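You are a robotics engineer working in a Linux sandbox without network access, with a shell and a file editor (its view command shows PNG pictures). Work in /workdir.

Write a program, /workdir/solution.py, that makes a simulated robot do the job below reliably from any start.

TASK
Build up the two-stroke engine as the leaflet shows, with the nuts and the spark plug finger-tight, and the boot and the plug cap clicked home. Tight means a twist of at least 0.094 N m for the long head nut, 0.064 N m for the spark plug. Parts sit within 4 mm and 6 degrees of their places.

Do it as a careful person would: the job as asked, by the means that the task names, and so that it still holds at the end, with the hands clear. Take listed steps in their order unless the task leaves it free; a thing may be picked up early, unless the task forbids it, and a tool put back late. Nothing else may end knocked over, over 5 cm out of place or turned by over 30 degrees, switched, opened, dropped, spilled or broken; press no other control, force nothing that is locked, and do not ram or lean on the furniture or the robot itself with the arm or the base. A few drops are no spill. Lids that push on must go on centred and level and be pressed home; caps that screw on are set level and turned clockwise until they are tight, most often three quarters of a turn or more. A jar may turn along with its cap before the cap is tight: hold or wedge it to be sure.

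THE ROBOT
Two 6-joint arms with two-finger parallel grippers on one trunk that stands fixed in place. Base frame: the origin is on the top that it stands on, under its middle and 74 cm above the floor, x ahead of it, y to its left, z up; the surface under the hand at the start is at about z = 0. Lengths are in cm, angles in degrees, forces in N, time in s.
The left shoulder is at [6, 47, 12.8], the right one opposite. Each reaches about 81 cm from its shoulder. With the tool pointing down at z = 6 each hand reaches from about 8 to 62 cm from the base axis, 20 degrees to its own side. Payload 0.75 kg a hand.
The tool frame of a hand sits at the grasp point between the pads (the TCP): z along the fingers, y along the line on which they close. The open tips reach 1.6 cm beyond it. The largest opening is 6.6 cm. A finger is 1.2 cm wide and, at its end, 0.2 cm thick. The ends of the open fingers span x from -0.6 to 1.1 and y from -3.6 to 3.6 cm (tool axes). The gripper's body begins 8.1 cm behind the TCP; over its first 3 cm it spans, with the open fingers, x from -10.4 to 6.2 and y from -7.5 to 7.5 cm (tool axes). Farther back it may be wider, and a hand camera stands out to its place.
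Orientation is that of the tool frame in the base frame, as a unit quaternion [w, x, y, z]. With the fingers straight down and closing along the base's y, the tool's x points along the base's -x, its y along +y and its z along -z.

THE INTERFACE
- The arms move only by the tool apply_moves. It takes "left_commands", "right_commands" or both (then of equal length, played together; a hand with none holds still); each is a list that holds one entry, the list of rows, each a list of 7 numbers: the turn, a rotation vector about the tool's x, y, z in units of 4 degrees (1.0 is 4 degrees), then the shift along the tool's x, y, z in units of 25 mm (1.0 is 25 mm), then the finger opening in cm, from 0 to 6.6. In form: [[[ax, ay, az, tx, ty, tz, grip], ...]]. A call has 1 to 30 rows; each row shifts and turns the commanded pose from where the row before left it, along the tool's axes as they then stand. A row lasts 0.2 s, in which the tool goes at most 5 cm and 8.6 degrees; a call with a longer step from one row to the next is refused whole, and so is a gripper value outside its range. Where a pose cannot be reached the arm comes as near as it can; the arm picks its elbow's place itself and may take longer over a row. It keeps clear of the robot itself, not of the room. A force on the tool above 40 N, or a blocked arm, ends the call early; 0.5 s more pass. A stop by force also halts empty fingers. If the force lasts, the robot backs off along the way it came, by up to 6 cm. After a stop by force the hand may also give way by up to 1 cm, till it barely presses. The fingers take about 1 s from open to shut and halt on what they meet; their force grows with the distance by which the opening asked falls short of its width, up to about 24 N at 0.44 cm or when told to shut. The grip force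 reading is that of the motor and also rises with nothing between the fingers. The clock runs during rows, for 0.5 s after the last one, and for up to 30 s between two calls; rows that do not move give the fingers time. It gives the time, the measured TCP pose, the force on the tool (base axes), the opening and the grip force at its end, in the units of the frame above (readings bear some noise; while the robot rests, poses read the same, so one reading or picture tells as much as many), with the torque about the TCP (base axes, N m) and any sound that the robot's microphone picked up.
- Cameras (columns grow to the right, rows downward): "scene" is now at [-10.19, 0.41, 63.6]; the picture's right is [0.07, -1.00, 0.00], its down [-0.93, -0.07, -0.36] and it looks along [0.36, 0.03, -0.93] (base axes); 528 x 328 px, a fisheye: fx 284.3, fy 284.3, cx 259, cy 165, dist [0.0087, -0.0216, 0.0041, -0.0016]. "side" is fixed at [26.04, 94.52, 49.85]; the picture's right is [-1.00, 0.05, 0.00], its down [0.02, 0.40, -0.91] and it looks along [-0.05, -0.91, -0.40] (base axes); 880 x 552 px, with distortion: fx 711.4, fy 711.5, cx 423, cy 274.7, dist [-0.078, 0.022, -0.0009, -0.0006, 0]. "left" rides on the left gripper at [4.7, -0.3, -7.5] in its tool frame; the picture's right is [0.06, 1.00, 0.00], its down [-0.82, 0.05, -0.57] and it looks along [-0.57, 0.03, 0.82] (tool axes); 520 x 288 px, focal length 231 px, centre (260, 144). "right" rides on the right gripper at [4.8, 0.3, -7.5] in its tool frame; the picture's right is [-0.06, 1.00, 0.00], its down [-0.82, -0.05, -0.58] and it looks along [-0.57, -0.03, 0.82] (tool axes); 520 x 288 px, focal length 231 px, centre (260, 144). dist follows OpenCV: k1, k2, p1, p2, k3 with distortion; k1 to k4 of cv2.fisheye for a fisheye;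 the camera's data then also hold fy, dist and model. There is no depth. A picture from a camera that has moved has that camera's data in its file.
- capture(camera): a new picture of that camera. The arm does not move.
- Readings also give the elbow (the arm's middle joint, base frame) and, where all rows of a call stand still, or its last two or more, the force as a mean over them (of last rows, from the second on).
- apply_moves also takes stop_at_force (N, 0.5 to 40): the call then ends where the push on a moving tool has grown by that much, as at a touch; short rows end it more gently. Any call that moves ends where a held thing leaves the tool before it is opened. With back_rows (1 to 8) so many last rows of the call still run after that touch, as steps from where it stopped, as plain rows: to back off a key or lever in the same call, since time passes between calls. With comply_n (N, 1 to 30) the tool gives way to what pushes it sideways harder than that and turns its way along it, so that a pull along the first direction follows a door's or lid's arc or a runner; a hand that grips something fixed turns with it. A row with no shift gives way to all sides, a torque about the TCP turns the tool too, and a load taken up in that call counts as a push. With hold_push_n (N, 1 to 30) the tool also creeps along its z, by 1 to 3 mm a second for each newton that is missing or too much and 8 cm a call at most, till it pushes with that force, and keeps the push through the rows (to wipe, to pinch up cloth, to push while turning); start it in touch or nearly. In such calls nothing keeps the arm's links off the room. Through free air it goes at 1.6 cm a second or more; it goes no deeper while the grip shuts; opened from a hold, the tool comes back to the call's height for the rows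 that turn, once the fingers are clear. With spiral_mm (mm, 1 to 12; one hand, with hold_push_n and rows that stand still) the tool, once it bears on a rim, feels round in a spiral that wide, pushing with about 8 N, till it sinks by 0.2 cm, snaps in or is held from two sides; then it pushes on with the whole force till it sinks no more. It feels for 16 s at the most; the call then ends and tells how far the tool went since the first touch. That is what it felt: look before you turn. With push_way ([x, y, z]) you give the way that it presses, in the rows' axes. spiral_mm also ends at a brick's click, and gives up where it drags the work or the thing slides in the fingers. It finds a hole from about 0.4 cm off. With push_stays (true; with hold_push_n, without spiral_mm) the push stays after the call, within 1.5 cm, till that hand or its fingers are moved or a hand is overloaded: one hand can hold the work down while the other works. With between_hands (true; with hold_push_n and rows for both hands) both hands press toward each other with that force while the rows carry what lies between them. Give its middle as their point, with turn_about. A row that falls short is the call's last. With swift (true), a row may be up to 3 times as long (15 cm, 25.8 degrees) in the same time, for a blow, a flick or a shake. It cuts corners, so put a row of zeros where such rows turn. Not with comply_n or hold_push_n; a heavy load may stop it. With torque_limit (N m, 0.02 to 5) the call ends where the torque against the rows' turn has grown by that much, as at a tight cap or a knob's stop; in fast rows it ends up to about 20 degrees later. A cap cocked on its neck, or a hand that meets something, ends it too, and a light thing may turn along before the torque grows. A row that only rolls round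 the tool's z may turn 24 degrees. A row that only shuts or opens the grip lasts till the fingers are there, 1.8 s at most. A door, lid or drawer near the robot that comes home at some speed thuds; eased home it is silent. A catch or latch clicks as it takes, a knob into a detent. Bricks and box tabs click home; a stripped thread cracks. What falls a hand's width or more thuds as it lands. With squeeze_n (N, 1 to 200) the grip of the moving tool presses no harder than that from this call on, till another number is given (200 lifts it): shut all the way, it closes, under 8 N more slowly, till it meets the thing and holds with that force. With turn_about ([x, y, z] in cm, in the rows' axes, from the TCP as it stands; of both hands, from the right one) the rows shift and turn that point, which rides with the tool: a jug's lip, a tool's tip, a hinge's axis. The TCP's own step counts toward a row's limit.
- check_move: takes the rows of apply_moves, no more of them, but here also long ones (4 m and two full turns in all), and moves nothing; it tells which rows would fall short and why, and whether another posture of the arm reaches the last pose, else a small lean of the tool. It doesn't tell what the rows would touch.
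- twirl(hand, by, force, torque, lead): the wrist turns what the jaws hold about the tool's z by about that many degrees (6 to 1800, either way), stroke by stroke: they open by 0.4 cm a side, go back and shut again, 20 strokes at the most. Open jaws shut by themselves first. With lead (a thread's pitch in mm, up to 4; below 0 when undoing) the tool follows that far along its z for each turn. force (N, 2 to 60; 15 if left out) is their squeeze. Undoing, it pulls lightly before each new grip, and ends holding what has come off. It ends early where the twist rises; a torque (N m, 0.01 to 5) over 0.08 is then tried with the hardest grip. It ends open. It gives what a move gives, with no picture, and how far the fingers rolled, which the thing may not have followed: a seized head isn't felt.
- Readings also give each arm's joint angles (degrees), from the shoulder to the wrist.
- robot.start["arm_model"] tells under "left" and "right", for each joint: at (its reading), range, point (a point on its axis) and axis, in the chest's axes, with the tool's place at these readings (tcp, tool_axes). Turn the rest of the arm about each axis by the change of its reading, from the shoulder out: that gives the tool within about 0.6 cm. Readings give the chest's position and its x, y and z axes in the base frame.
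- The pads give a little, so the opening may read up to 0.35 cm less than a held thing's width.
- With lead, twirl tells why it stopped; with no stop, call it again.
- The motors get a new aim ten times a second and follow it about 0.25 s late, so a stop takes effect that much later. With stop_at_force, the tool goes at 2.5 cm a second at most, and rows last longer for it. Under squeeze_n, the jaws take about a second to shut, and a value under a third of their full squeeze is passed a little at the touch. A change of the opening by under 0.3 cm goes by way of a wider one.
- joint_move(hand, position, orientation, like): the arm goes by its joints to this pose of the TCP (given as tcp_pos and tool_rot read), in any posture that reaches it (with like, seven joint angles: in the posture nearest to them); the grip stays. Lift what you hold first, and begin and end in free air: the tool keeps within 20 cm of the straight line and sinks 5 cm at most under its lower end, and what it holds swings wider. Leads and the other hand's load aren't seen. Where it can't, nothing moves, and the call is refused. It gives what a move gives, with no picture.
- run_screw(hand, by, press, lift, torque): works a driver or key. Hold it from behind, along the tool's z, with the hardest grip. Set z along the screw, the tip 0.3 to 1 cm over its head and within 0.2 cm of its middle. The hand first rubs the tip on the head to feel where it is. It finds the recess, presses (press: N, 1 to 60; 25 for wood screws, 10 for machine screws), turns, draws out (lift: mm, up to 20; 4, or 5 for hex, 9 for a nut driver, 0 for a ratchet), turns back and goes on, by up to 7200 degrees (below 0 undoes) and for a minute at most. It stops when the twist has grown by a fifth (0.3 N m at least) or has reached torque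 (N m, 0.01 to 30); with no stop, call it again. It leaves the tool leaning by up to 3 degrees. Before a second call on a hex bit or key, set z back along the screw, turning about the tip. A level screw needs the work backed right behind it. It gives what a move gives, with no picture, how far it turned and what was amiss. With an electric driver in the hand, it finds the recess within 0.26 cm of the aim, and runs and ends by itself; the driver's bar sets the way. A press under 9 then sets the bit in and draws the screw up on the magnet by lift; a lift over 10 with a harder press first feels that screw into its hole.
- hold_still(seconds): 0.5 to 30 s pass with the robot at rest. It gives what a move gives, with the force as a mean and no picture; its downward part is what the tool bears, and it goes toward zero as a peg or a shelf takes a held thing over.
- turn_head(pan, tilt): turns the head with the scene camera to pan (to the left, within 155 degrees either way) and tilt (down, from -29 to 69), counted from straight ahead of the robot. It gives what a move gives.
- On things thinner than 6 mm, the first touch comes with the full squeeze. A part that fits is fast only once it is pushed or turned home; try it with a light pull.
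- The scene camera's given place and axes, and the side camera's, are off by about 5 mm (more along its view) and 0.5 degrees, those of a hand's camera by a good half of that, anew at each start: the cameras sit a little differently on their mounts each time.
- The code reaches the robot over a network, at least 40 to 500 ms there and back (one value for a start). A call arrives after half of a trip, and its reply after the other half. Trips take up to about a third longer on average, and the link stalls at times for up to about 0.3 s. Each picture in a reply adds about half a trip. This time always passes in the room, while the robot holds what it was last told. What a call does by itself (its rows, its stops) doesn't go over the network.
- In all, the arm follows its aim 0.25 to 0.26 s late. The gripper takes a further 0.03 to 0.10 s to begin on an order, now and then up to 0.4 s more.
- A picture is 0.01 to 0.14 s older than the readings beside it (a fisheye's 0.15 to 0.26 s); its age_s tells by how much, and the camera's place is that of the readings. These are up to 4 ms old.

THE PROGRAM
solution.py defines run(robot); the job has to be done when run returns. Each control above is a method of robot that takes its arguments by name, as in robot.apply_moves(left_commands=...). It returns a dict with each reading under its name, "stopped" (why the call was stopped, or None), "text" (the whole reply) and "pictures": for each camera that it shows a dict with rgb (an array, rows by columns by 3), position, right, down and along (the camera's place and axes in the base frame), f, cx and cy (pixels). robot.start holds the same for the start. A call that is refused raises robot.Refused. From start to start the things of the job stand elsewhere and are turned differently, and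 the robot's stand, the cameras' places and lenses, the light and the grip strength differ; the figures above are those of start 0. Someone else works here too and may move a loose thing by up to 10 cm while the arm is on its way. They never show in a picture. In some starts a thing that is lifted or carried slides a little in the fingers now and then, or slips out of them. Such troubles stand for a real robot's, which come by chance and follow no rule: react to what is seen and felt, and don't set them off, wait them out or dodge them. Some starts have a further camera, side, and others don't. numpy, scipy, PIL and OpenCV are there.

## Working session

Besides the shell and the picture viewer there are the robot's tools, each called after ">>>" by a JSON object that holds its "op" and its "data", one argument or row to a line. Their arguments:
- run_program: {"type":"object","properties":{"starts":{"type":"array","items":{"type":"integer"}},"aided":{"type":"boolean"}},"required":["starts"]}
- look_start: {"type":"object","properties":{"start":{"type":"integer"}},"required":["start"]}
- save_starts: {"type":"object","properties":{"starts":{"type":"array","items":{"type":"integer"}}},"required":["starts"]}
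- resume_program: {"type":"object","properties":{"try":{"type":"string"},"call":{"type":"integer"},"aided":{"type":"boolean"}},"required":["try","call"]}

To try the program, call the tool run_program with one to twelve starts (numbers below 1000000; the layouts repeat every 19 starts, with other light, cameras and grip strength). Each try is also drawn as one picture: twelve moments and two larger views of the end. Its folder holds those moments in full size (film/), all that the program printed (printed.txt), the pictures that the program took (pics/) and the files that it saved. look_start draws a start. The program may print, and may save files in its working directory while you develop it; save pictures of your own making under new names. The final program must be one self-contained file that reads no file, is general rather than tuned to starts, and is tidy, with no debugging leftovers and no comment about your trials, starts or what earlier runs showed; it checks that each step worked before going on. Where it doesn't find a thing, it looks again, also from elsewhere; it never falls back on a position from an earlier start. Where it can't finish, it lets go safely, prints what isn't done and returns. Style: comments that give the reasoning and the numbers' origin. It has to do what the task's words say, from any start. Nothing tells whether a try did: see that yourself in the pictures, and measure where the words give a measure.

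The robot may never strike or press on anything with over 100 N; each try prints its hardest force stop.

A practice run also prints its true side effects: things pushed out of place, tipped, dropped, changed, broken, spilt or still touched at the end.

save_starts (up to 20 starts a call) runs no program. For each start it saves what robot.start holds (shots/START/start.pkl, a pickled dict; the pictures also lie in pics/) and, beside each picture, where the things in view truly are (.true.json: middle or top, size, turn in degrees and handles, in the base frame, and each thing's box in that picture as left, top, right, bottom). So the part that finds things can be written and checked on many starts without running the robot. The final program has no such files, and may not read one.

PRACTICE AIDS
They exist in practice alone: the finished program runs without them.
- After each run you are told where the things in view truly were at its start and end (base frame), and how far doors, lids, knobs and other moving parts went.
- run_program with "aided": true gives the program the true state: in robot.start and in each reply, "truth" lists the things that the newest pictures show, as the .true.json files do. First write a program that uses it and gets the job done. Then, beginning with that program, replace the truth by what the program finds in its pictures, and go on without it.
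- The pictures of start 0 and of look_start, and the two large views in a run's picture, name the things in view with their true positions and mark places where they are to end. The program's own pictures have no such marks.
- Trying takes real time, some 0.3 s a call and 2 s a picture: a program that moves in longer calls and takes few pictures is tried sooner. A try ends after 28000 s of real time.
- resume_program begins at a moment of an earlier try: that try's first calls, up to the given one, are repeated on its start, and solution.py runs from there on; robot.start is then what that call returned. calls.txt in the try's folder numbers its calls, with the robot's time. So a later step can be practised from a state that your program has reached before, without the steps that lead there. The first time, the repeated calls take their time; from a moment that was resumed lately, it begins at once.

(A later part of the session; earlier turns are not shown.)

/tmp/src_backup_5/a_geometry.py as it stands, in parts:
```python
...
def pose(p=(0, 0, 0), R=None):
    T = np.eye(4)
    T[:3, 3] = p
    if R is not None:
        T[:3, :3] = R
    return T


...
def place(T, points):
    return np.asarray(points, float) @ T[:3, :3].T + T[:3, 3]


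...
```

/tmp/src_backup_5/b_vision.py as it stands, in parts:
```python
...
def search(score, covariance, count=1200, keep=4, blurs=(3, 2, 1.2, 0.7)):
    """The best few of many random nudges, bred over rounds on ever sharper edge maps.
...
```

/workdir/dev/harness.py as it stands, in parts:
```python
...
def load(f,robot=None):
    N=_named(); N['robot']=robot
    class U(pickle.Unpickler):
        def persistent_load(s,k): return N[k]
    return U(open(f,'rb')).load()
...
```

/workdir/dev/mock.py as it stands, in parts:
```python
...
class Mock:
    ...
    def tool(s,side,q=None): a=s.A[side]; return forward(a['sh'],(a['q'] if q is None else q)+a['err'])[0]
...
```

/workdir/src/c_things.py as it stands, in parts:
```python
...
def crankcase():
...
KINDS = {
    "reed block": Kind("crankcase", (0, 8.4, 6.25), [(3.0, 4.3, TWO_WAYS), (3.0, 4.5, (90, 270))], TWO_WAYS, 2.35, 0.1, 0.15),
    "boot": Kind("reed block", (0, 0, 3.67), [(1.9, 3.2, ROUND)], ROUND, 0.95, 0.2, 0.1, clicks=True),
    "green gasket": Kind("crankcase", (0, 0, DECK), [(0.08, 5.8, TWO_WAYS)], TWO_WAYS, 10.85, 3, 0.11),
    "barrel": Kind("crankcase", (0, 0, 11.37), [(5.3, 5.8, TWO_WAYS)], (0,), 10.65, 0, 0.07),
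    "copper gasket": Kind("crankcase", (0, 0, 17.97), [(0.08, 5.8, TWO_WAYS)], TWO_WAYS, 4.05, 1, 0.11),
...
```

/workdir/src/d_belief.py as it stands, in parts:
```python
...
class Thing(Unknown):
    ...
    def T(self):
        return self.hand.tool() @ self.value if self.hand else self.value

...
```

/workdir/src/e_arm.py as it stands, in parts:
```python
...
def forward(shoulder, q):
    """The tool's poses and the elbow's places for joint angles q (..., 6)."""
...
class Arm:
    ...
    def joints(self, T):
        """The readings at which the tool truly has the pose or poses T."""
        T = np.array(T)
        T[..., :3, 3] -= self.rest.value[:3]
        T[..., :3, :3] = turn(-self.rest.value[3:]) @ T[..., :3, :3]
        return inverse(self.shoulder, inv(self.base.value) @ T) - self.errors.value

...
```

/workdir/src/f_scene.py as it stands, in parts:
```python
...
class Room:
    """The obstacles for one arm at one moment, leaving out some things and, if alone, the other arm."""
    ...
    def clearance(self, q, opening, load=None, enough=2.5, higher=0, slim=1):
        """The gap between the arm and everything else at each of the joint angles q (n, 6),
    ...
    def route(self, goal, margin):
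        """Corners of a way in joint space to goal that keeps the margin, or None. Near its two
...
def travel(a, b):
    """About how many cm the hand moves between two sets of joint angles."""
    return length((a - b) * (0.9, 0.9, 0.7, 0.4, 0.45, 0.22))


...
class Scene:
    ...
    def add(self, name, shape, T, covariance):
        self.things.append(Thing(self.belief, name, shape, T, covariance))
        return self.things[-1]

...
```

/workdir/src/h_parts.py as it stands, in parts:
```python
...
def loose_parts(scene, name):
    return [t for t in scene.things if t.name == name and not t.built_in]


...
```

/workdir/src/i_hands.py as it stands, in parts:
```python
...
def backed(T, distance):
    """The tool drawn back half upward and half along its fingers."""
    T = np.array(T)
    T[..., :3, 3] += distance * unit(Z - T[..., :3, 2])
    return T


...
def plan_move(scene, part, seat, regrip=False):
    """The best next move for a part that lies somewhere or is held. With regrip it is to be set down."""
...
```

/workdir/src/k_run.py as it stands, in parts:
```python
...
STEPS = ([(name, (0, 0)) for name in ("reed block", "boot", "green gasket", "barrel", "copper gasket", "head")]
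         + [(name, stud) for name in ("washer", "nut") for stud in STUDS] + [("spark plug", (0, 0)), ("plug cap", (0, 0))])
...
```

```bash
cd /workdir; cat > dev/turns.py <<'EOF'
import re,sys
for r in sys.argv[1:]:
    print('==',r); out=''; prev=None; rows=[]
    for l in open(r+'/log.txt'):
        if ' screw ' in l: name=l.split()[3]+l.split()[-4]
        m=re.search(r' hold (\S+) \[(.*)\]',l)
        if m: hold=(name,m[1],[float(x) for x in m[2].split()][:3]); fresh=True
        m=re.search(r'turn (\w+) (\w+) (-?\d+) (\d+) w (\S+) T \[(.*?)\](?: \[\(\[.*?\], (\S+),)?',l)
        if m:
            yaw=m[7] and float(m[7]); d=None if yaw is None or prev is None else (prev-yaw+30)%360-30; prev=yaw
            if m[1]=='False':
                if fresh: out+=f'  {hold[0]} h{hold[1]} {hold[2]}:'; fresh=False
                out+=f" {'S'*(m[2]=='False')}{'?' if d is None else int(d)}/{m[6].split()[2]}"
        if ' tight ' in l: print(out[:330]); out=''; prev=None
EOF
python dev/turns.py runs/018_start*
```

```text
== runs/018_start100
  nut0 h1.26 [0.06, 0.1, -0.06]: 20/0.2 19/0.21 18/0.37 4/0.3
  nut0 h1.24 [-0.0, -0.01, -0.33]: 20/0.17 20/0.21 17/0.34 7/0.28 0/0.17
  nut0 h1.25 [0.01, -0.08, -0.25]: 20/0.19 20/0.2 18/0.31 6/0.26
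  nut0 h1.26 [-0.07, 0.02, -0.21]: 20/0.13 20/0.16 17/0.35 7/0.29
  spark0 h1.49 [-0.09, -0.04, -0.57]: 30/0.13 20/0.16 19/0.21 3/0.33
== runs/018_start102
  nut0 h1.19 [0.08, 0.04, 0.57]: 20/0.14 20/0.12 19/0.31 17/0.45 5/0.35 0/0.2
  nut0 h1.22 [-0.04, -0.02, -0.04]: 20/0.14 19/0.2 18/0.35 14/0.37 0/0.32
  nut-22 h1.26 [0.06, 0.1, 0.12]: 20/0.14 20/0.11 20/0.2 19/0.32 16/0.45 5/0.43
  nut0 h1.25 [-0.03, 0.16, 0.36]: 20/0.11 20/0.14 20/0.2 18/0.34 11/0.47 1/0.27
  spark0 h1.46 [0.03, 0.01, -0.14]: 20/0.12 S19/0.09 S0/-0.05
== runs/018_start103
  nut0 h1.24 [-0.01, -0.06, -0.19]: 19/0.11 20/0.21 18/0.25 11/0.33 1/0.15
  nut0 h1.19 [-0.04, 0.13, -0.3]: 21/0.14 19/0.19 19/0.34 10/0.37 0/0.26
  nut-30 h1.26 [-0.25, 0.01, 0.14]: 21/0.13 20/0.12 20/0.1 20/0.14 21/0.16 21/0.22 12/0.15  nut-30 h1.36 [-0.2, 0.03, 0.22]: 60/0.09 21/0.1 22/0.17 22/0.1 23/0.21 33/0.24  nut-30 h1.23 [-0.25, 0.05, -0.01]: 19/0.15 20/0.12 21/0.18 21/0.16 21/0.19 18/0.1  nut-30 h1.26 [0.01, -0.04, 0.04]: 79/0.11 21/0.12 20/0.17 20/0.24 20/0.37 1
  nut0 h1.25 [-0.08, -0.01, -0.01]: 20/0.11 20/0.13 19/0.29 13/0.33 1/0.24
  spark0 h1.6 [-0.1, 0.0, -0.21]: 21/0.1 29/0.13 20/0.23 S4/-0.01 S0/-0.01
== runs/018_start106
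  nut0 h1.26 [0.04, 0.02, 0.02]: 20/0.09 20/0.2 18/0.27 8/0.24 1/0.19
  nut0 h1.26 [0.03, -0.11, 0.07]: 20/0.19 19/0.15 18/0.35 5/0.26
  nut-30 h1.25 [-0.0, -0.02, 0.13]: 19/0.13 20/0.07 20/0.15 20/0.13 20/0.27 18/0.44 4/0.22
  nut0 h1.25 [0.1, -0.24, 0.74]: 20/0.1 20/0.11 19/0.22 18/0.31 17/0.49 1/0.22
  spark0 h1.26 [0.17, -0.18, -0.72]: 5/0.07 19/0.06 20/0.12 19/0.22 3/0.24 0/0.28 0/0.17 0/0.34 0/0.26 0/0.2 0/0.26 0/0.19 0/0.19 1/0.23 0/0.24  spark0 h1.6 [0.04, -0.06, 0.68]: S-1/-0.16 S0/-0.16
== runs/018_start107
  nut0 h1.25 [0.07, 0.09, 0.56]: 20/0.13 20/0.22 18/0.3 14/0.39 1/0.25
  nut0 h1.22 [-0.01, -0.07, 0.68]: 20/0.11 20/0.19 18/0.31 14/0.48 1/0.25
  nut-8 h1.2 [0.07, -0.07, 0.55]: 20/0.15 20/0.13 20/0.15 18/0.29 12/0.29 1/0.32
  nut0 h1.21 [-0.0, -0.11, 0.62]: 20/0.12 19/0.16 20/0.29 16/0.49 3/0.31
  spark0 h1.48 [-0.11, -0.41, -0.06]: 5/0.18 19/0.2 19/0.16 19/0.13 19/0.23 S14/0.05 S0/0.02
== runs/018_start109
  nut0 h1.24 [0.06, -0.14, 0.03]: 20/0.16 19/0.26 19/0.33 15/0.55 1/0.32
  nut0 h1.23 [0.1, 0.02, -0.02]: 21/0.19 19/0.2 19/0.21 S18/-0.28 S1/-0.21
  nut-8 h1.24 [0.02, -0.01, -0.02]: 20/0.14 20/0.15 20/0.21 19/0.32 17/0.47 5/0.29
  nut0 h1.21 [0.01, -0.01, 0.14]: 21/0.1 19/0.1 20/0.15 19/0.27 17/0.45 5/0.35
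  spark0 h1.49 [0.02, -0.04, 0.54]: 18/0.15 20/0.3 S2/-0.13 S0/-0.16
== runs/018_start111
  nut0 h1.25 [0.03, 0.04, 0.13]: 20/0.15 20/0.17 20/0.21 18/0.31 14/0.43 1/0.3
  nut0 h1.24 [-0.09, 0.06, -0.18]: 19/0.12 20/0.25 19/0.31 14/0.38 1/0.26
  nut0 h1.22 [-0.08, -0.01, -0.26]: 20/0.09 20/0.18 19/0.17 17/0.42 2/0.35
  nut0 h1.24 [-0.09, -0.0, 0.03]: 20/0.12 19/0.17 19/0.29 15/0.47 2/0.28
  spark0 h1.5 [0.04, 0.02, -0.07]: 26/0.22 20/0.26 3/0.38
== runs/018_start112
  nut-22 h1.25 [0.17, 0.01, 0.2]: 20/0.13 20/0.11 20/0.18 19/0.3 18/0.41 1/0.3
  nut0 h1.24 [-0.03, -0.1, -0.25]: 20/0.14 20/0.23 18/0.37 9/0.29
  nut0 h1.24 [-0.16, -0.08, -0.4]: 20/0.07 20/0.15 18/0.2 14/0.34 1/0.26
  nut-8 h1.22 [0.04, 0.0, -0.19]: 20/0.13 20/0.14 19/0.22 6/0.24  nut-8 h1.26 [0.03, -0.05, -0.18]: S5/-0.26 10/0.25 1/0.23
  spark-8 h1.46 [0.02, 0.09, -0.05]: 19/0.13 20/0.13 19/0.18 20/0.2 16/0.46 0/0.32
== runs/018_start113
  nut0 h1.23 [0.06, 0.09, 0.23]: 19/0.1 20/0.17 18/0.28 16/0.45 1/0.35
  nut0 h1.22 [-0.1, -0.03, 0.06]: 20/0.1 20/0.21 19/0.3 18/0.41 8/0.44 1/0.2
  nut-15 h1.21 [-0.03, 0.09, 0.67]: S4/-0.16 20/0.15 19/0.2 19/0.25 17/0.32 2/0.41
  nut0 h1.27 [0.0, 0.02, 0.19]: 20/0.11 20/0.12 19/0.26 16/0.41 6/0.38 1/0.18
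  spark0 h1.69 [0.03, 0.05, 0.28]: 19/0.23 0/0.31 S0/-0.05 S0/-0.13
== runs/018_start95
  nut0 h1.21 [-0.01, -0.02, -0.09]: 21/0.13 19/0.22 20/0.31 17/0.34 7/0.42 0/0.19
  nut0 h1.22 [-0.11, -0.09, -0.29]: 20/0.12 19/0.18 19/0.24 17/0.44 7/0.38 0/0.23
  nut0 h1.24 [-0.02, 0.01, 0.14]: 20/0.19 20/0.16 20/0.13 18/0.33 14/0.4 1/0.31
  nut0 h1.2 [0.01, -0.0, -0.06]: 20/0.14 20/0.15 19/0.28 17/0.41 5/0.38
  spark0 h1.48 [0.07, 0.01, -0.14]: 20/0.15 S19/0.03 S0/-0.11
== runs/018_start98
  nut-15 h1.24 [0.01, 0.01, 0.1]: 20/0.21 19/0.25 18/0.37 12/0.35  nut-15 h1.24 [-0.05, -0.06, -0.45]: S1/-0.19 S0/-0.18
  nut0 h1.24 [0.16, -0.03, -0.01]: 20/0.25 19/0.26 19/0.41 13/0.41 1/0.28
  nut0 h1.18 [0.12, -0.03, -0.27]: 20/0.15 19/0.2 19/0.28 16/0.45 3/0.36 1/0.16 0/0.33 1/0.27 0/0.19 0/0.15 1/0.37 1/0.21
  nut-8 h1.23 [0.13, -0.07, -0.11]: 21/0.17 20/0.24 18/0.38 16/0.49 1/0.35
  spark0 h1.64 [0.17, 0.03, 0.3]: 20/0.2 20/0.11 21/0.23 20/0.26 3/0.37 0/0.08 S0/-0.25 S0/-0.12
== runs/018_start99
  nut0 h1.22 [0.08, 0.14, 0.23]: 20/0.17 20/0.25 19/0.29 16/0.46 1/0.28
  nut0 h1.24 [-0.03, 0.11, 0.02]: 20/0.16 20/0.25 18/0.27 13/0.37 1/0.24
  nut0 h1.36 [-0.0, -0.02, 1.0]: 13/0.13 18/0.28 11/0.27 17/0.39 1/0.25 0/0.26 1/0.3
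  nut0 h1.2 [0.0, -0.02, 0.56]: 20/0.14 20/0.16 18/0.29 12/0.38 1/0.26
  spark0 h1.6 [-0.01, -0.1, 0.51]: 21/0.16 20/0.14 20/0.21 11/0.44 0/0.27 0/0.27 0/0.44
```

```bash
cd /workdir; grep -c crack runs/018_start*/replies.txt | tr '\n' ' '; grep -h "heard" runs/018_start*/log.txt | sed 's/.*heard/heard/' | cut -c1-60 | sort | uniq -c; f() { awk -v a=$2 -v b=$3 '$1>=a && $1<=b' runs/018_start$1/replies.txt | sed -E 's/(left|right)_//g; s/\| elbow[^|]*//; s/\| tool_rot[^|]*//; s/\| ft_torque[^|]*//' | cut -c1-260; }; f 107 553 573; grep -n "hold 1.36" runs/018_start99/log.txt; grep -n "hold 1.26" runs/018_start106/log.txt
```

```text
runs/018_start100/replies.txt:0 runs/018_start102/replies.txt:0 runs/018_start103/replies.txt:0 runs/018_start106/replies.txt:0 runs/018_start107/replies.txt:0 runs/018_start109/replies.txt:0 runs/018_start111/replies.txt:0 runs/018_start112/replies.txt:0 runs/018_start113/replies.txt:0 runs/018_start95/replies.txt:0 runs/018_start98/replies.txt:0 runs/018_start99/replies.txt:0      24 heard: snap
553 apply_moves t=1375.9 tcp_pos: [32.15, -1.59, 23.55] | wrist_force: [7.6, 14.0, 9.7] | mean force: [7.17, 13.87, 10.14] | grip_width: 1.26 | grasp_force: 17.5 | joint angles: [61.8, 33.8, 0.0, 38.9, -4.6, 101.2, 18.3] | right joints allow a turn about the t
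554 apply_moves t=1377.3 tcp_pos: [32.06, -1.56, 23.55] | wrist_force: [2.3, 4.6, 1.9] | mean force: [3.82, 7.19, 3.95] | grip_width: 2.68 | grasp_force: 0.1 | joint angles: [61.8, 33.8, 0.0, 38.9, -4.4, 101.2, 18.3] | right joints allow a turn about the tool'
555 apply_moves t=1379.4 tcp_pos: [31.89, -1.7, 25.38] | wrist_force: [2.0, 4.4, -1.2] | grip_width: 2.68 | grasp_force: 0.0 | joint angles: [61.9, 34.0, 0.0, 34.9, -4.4, 104.0, 18.2] | right joints allow a turn about the tool's z of: [150.0, -190.0]
556 apply_moves t=1382.3 tcp_pos: [32.09, -1.65, 25.03] | wrist_force: [2.4, 3.2, -2.5] | grip_width: 2.08 | grasp_force: 0.0 | joint angles: [58.7, 34.0, 0.0, 35.6, 3.7, 103.3, -42.0] | right joints allow a turn about the tool's z of: [210.0, -130.0]
558 apply_moves t=1385.6 tcp_pos: [31.94, -1.77, 23.9] | wrist_force: [-9.3, -15.6, -6.7] | grip_width: 2.08 | grasp_force: 0.0 | joint angles: [58.9, 35.8, 0.0, 34.5, 3.5, 105.4, -42.5] | right joints allow a turn about the tool's z of: [210.0, -130.0]
559 apply_moves t=1387.3 tcp_pos: [31.96, -1.48, 23.25] | wrist_force: [4.8, 8.0, 4.4] | grip_width: 2.08 | grasp_force: 0.0 | joint angles: [58.9, 36.1, 0.0, 35.2, 3.8, 104.3, -42.5] | right joints allow a turn about the tool's z of: [210.0, -130.0]
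560 apply_moves t=1388.8 tcp_pos: [32.08, -1.41, 23.18] | wrist_force: [6.3, 9.2, 5.1] | grip_width: 2.08 | grasp_force: 0.1 | joint angles: [58.9, 36.1, 0.0, 35.5, 3.6, 103.9, -42.2] | right joints allow a turn about the tool's z of: [210.0, -130.0]
561 apply_moves t=1390.4 tcp_pos: [31.98, -1.4, 22.98] | wrist_force: [8.7, 15.0, 9.5] | mean force: [8.8, 13.98, 8.3] | grip_width: 1.2 | grasp_force: 32.8 | joint angles: [59.0, 35.8, 0.0, 36.3, 3.6, 103.4, -42.3] | right joints allow a turn about the tool's
562 apply_moves t=1393.6 tcp_pos: [32.07, -1.39, 22.98] | wrist_force: [10.1, 16.8, 8.8] | grip_width: 1.2 | grasp_force: 33.1 | joint angles: [59.9, 35.2, 0.0, 37.4, 1.0, 102.3, -22.5] | right joints allow a turn about the tool's z of: [190.0, -150.0]
563 apply_moves t=1395.8 tcp_pos: [32.17, -1.44, 23.0] | wrist_force: [8.4, 14.5, 6.8] | grip_width: 1.2 | grasp_force: 33.0 | joint angles: [60.8, 34.5, 0.0, 38.6, -1.7, 101.3, -2.0] | right joints allow a turn about the tool's z of: [170.0, -170.0]
564 apply_moves t=1398.1 tcp_pos: [32.24, -1.48, 23.04] | wrist_force: [-4.3, -8.6, -0.6] | grip_width: 1.2 | grasp_force: 32.7 | joint angles: [61.7, 35.2, 0.0, 37.4, -4.6, 102.3, 18.3] | right joints allow a turn about the tool's z of: [150.0, -190.0]
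565 apply_moves t=1400.7 tcp_pos: [32.25, -1.59, 23.09] | wrist_force: [9.0, 15.6, 5.3] | grip_width: 1.21 | grasp_force: 32.9 | joint angles: [62.6, 36.7, 0.0, 34.7, -7.3, 104.8, 38.2] | right joints allow a turn about the tool's z of: [130.0, -210.0]
566 apply_moves t=1404.5 tcp_pos: [32.19, -1.67, 23.1] | wrist_force: [-2.9, -9.5, -10.8] | grip_width: 1.3 | grasp_force: 33.0 | joint angles: [63.4, 36.3, 0.0, 35.7, -9.3, 104.4, 58.1] | right joints allow a turn about the tool's z of: [110.0, -230.0]
567 apply_moves t=1407.3 tcp_pos: [32.03, -1.69, 23.08] | wrist_force: [-4.4, -11.4, -12.3] | grip_width: 1.42 | grasp_force: 33.2 | joint angles: [63.8, 36.2, 0.0, 35.9, -10.0, 104.6, 73.2] | right joints allow a turn about the tool's z of: [100.0, -240.0]
568 apply_moves t=1408.6 tcp_pos: [32.02, -1.72, 23.05] | wrist_force: [6.7, 13.1, 7.7] | mean force: [7.26, 13.4, 8.62] | grip_width: 1.43 | grasp_force: 33.2 | joint angles: [63.8, 34.9, 0.0, 38.2, -10.0, 102.8, 73.4] | right joints allow a turn about the to
569 apply_moves t=1410.0 tcp_pos: [31.87, -1.84, 23.01] | wrist_force: [-3.3, -5.2, -2.9] | mean force: [2.25, 4.42, 2.38] | grip_width: 2.09 | grasp_force: 0.0 | joint angles: [63.8, 35.0, 0.0, 38.1, -9.9, 103.3, 73.7] | right joints allow a turn about the to
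570 apply_moves t=1412.1 tcp_pos: [31.65, -1.92, 24.84] | wrist_force: [-1.9, -4.0, -4.7] | grip_width: 2.09 | grasp_force: 0.1 | joint angles: [64.1, 35.2, 0.0, 34.2, -10.0, 106.0, 73.4] | right joints allow a turn about the tool's z of: [100.0, -240.0]
572 apply_moves t=1416.7 tcp_pos: [31.6, -2.15, 22.76] | wrist_force: [-1.6, -4.3, -1.0] | grip_width: 2.35 | grasp_force: 1.0 | joint angles: [60.3, 33.9, 0.0, 40.0, -0.1, 102.8, 67.7] | right joints allow a turn about the tool's z of: [100.0, -240.0] | stops
573 hold_still t=1418.4 stops so far: 1, the hardest at 40 N
324:[514 1298s] hold 1.36 [-0. -0.02 1. 0.29 -0.48 -0.16]
250:[371 858s] hold 1.26 [ 0.04 0.02 0.02 -0.31 0.13 -0.28]
285:[436 1059s] hold 1.26 [ 0.03 -0.11 0.07 -0.02 0.37 -0.05]
417:[684 1730s] hold 1.26 [ 0.17 -0.18 -0.72 1.02 1.29 -0.19]
```

```bash
cd /workdir; cat > dev/rep.sh <<'EOF'
awk -v a=$2 -v b=$3 '$1>=a && $1<=b' runs/$1/replies.txt | sed -E 's/(left|right)_//g; s/\| elbow[^|]*//; s/\| ft_torque[^|]*//; s/\| (left|right) joints allow[^|]*//; s/\| mean force[^|]*//' | cut -c1-${4:-240}
EOF
bash dev/rep.sh 018_start99 94 103; cat > dev/x12.py <<'EOF'
import os; os.environ['OMP_NUM_THREADS']=os.environ['OPENBLAS_NUM_THREADS']='1'
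exec(open('dev/show.py').read().split("if __name__")[0]); cv2.setNumThreads(1)
run,ck,name,side=sys.argv[1:5]
sc=load(f'runs/{run}/ck_{ck}.pkl'); arm=sc.arms[side=='right']; stud=STEPS[int(ck)+1][1]
part=loose_parts(sc,name)[0]; kind=KINDS[name]; seat=pose(place(sc.crankcase.T,np.add(kind.seat,(*stud,0))),sc.crankcase.T[:3,:3])
m=plan_move(sc,part,seat); arm.grip=m.take; room=Room(sc,arm); goal=arm.joints(backed(part.T@m.grip,6))
way=room.route(goal,2.5); print(np.array(way)); print('tool',arm.tool()[:3,3],arm.tool()[:3,2],'w',arm.width,arm.grip)
for a,b in zip(way,way[1:]):
    n=int(travel(a,b)/.5)+2; q=np.linspace(a,b,n); print(travel(a,b),room.clearance(q[:24],max(arm.width,arm.grip))); print(forward(arm.shoulder,q[:24:4])[0][:,:3,3])
EOF
python dev/x12.py 018_start99 1 'green gasket' left; python dev/x12.py 018_start107 12 nut right
```

```text
94 apply_moves t=227.7 tcp_pos: [29.44, 15.54, 13.02] | tool_rot: [0.008, 0.969, -0.098, 0.225] | wrist_force: [-1.1, 3.3, 8.1] | grip_width: 3.04 | grasp_force: 28.1 | joint angles: [64.1, 0.3, 0.0, 112.9, -26.6, 54.8, -114.3] | heard: sna
95 apply_moves t=229.0 tcp_pos: [29.43, 15.56, 13.03] | tool_rot: [0.006, 0.969, -0.098, 0.225] | wrist_force: [-0.2, 4.2, -1.5] | grip_width: 3.04 | grasp_force: 27.5 | joint angles: [64.1, 0.3, 0.0, 112.8, -26.6, 54.9, -114.3] 
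96 apply_moves t=230.3 tcp_pos: [29.4, 15.51, 13.03] | tool_rot: [0.008, 0.97, -0.097, 0.224] | wrist_force: [-0.5, -0.7, -1.2] | grip_width: 4.44 | grasp_force: 0.1 | joint angles: [64.1, 0.3, 0.0, 112.8, -26.4, 54.8, -114.3] 
97 apply_moves t=232.6 tcp_pos: [28.76, 15.66, 15.84] | tool_rot: [0.008, 0.97, -0.096, 0.223] | wrist_force: [-0.5, 1.4, -1.9] | grip_width: 4.44 | grasp_force: 0.0 | joint angles: [64.9, -2.2, 0.0, 110.0, -25.1, 60.0, -116.0] 
99 apply_moves t=235.5 tcp_pos: [27.55, 18.75, 14.9] | tool_rot: [0.009, 0.955, 0.22, 0.2] | wrist_force: [-3.0, 5.6, -1.0] | grip_width: 6.55 | grasp_force: 0.0 | joint angles: [65.0, -3.0, 0.0, 112.0, -24.4, 66.8, -80.3] | stops so far: 1
100 hold_still t=237.2 stops so far: 1, the hardest at 53 N
101 apply_moves t=238.3 tcp_pos: [27.56, 18.72, 14.9] | tool_rot: [0.009, 0.955, 0.22, 0.2] | wrist_force: [-2.7, 4.7, -0.8] | grip_width: 6.55 | grasp_force: 0.0 | joint angles: [65.0, -2.9, 0.0, 112.0, -24.4, 66.8, -80.3] | stops so far: 
102 apply_moves t=240.6 tcp_pos: [27.25, 18.42, 18.43] | tool_rot: [0.019, 0.954, 0.22, 0.202] | wrist_force: [2.2, -1.3, -0.6] | grip_width: 6.55 | grasp_force: 0.0 | joint angles: [65.7, -5.2, 0.0, 107.6, -23.6, 72.0, -82.1] | stops so fa
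103 joint_move t=241.6 tcp_pos: [27.26, 18.41, 18.43] | tool_rot: [0.019, 0.954, 0.22, 0.202] | wrist_force: [1.0, -0.9, 1.3] | grip_width: 6.55 | grasp_force: 0.1 | joint angles: [65.7, -5.2, 0.0, 107.6, -23.6, 72.0, -82.1] | stops so far:
plan green gasket left [2.56] lean 35 final True [6.6 6.6] 
[[-64.92  -2.26 110.08  25.06  60.06 116.01]
 [-54.5    1.66 125.1   22.68  85.34  24.8 ]]
tool [27.64 15.4  16.02] [ 0.41 -0.1  -0.91] w 4.44 6.6
27.27596248691469 [-0.15 -0.12  0.18  0.53  0.48  0.09 -0.04 -0.04 -0.06 -0.05  0.01 -0.05 -0.06 -0.07 -0.03 -0.08 -0.17  0.04  0.09  0.33  0.44  0.64  0.69  0.79]
[[28.78 15.63 15.83]
 [28.77 17.   14.91]
 [28.71 18.38 14.06]
 [28.6  19.77 13.27]
 [28.43 21.17 12.54]
 [28.22 22.57 11.89]]
plan nut right [2.65] lean 45 final True [2.19 2.29] 
[[ 64.06  35.13  34.17 -10.02 106.01  73.39]
 [ 27.02  36.97  64.04  31.35 110.68  46.48]
 [ 27.02  39.89  68.66  30.14 104.2   42.45]]
tool [30.97 -0.78 24.91] [ 0.17  0.04 -0.98] w 2.09 2.19
43.18351324782523 [-0.04  0.01 -0.05 -0.01 -0.01  0.   -0.04 -0.03 -0.11 -0.18 -0.14 -0.16 -0.18 -0.16  0.08  0.12  0.19  0.41  0.63  0.77  0.88  0.91  0.89  0.93]
[[31.65 -1.91 24.83]
 [32.3  -2.62 23.95]
 [32.91 -3.36 23.09]
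 [33.5  -4.11 22.27]
 [34.04 -4.89 21.48]
 [34.55 -5.68 20.72]]
5.183303577002309 [2.5 2.5 2.5 2.5 2.5 2.5 2.5 2.5 2.5 2.5 2.5 2.5]
[[ 39.26 -19.11  13.09]
 [ 39.31 -19.06  11.27]
 [ 39.31 -19.07   9.45]]
```

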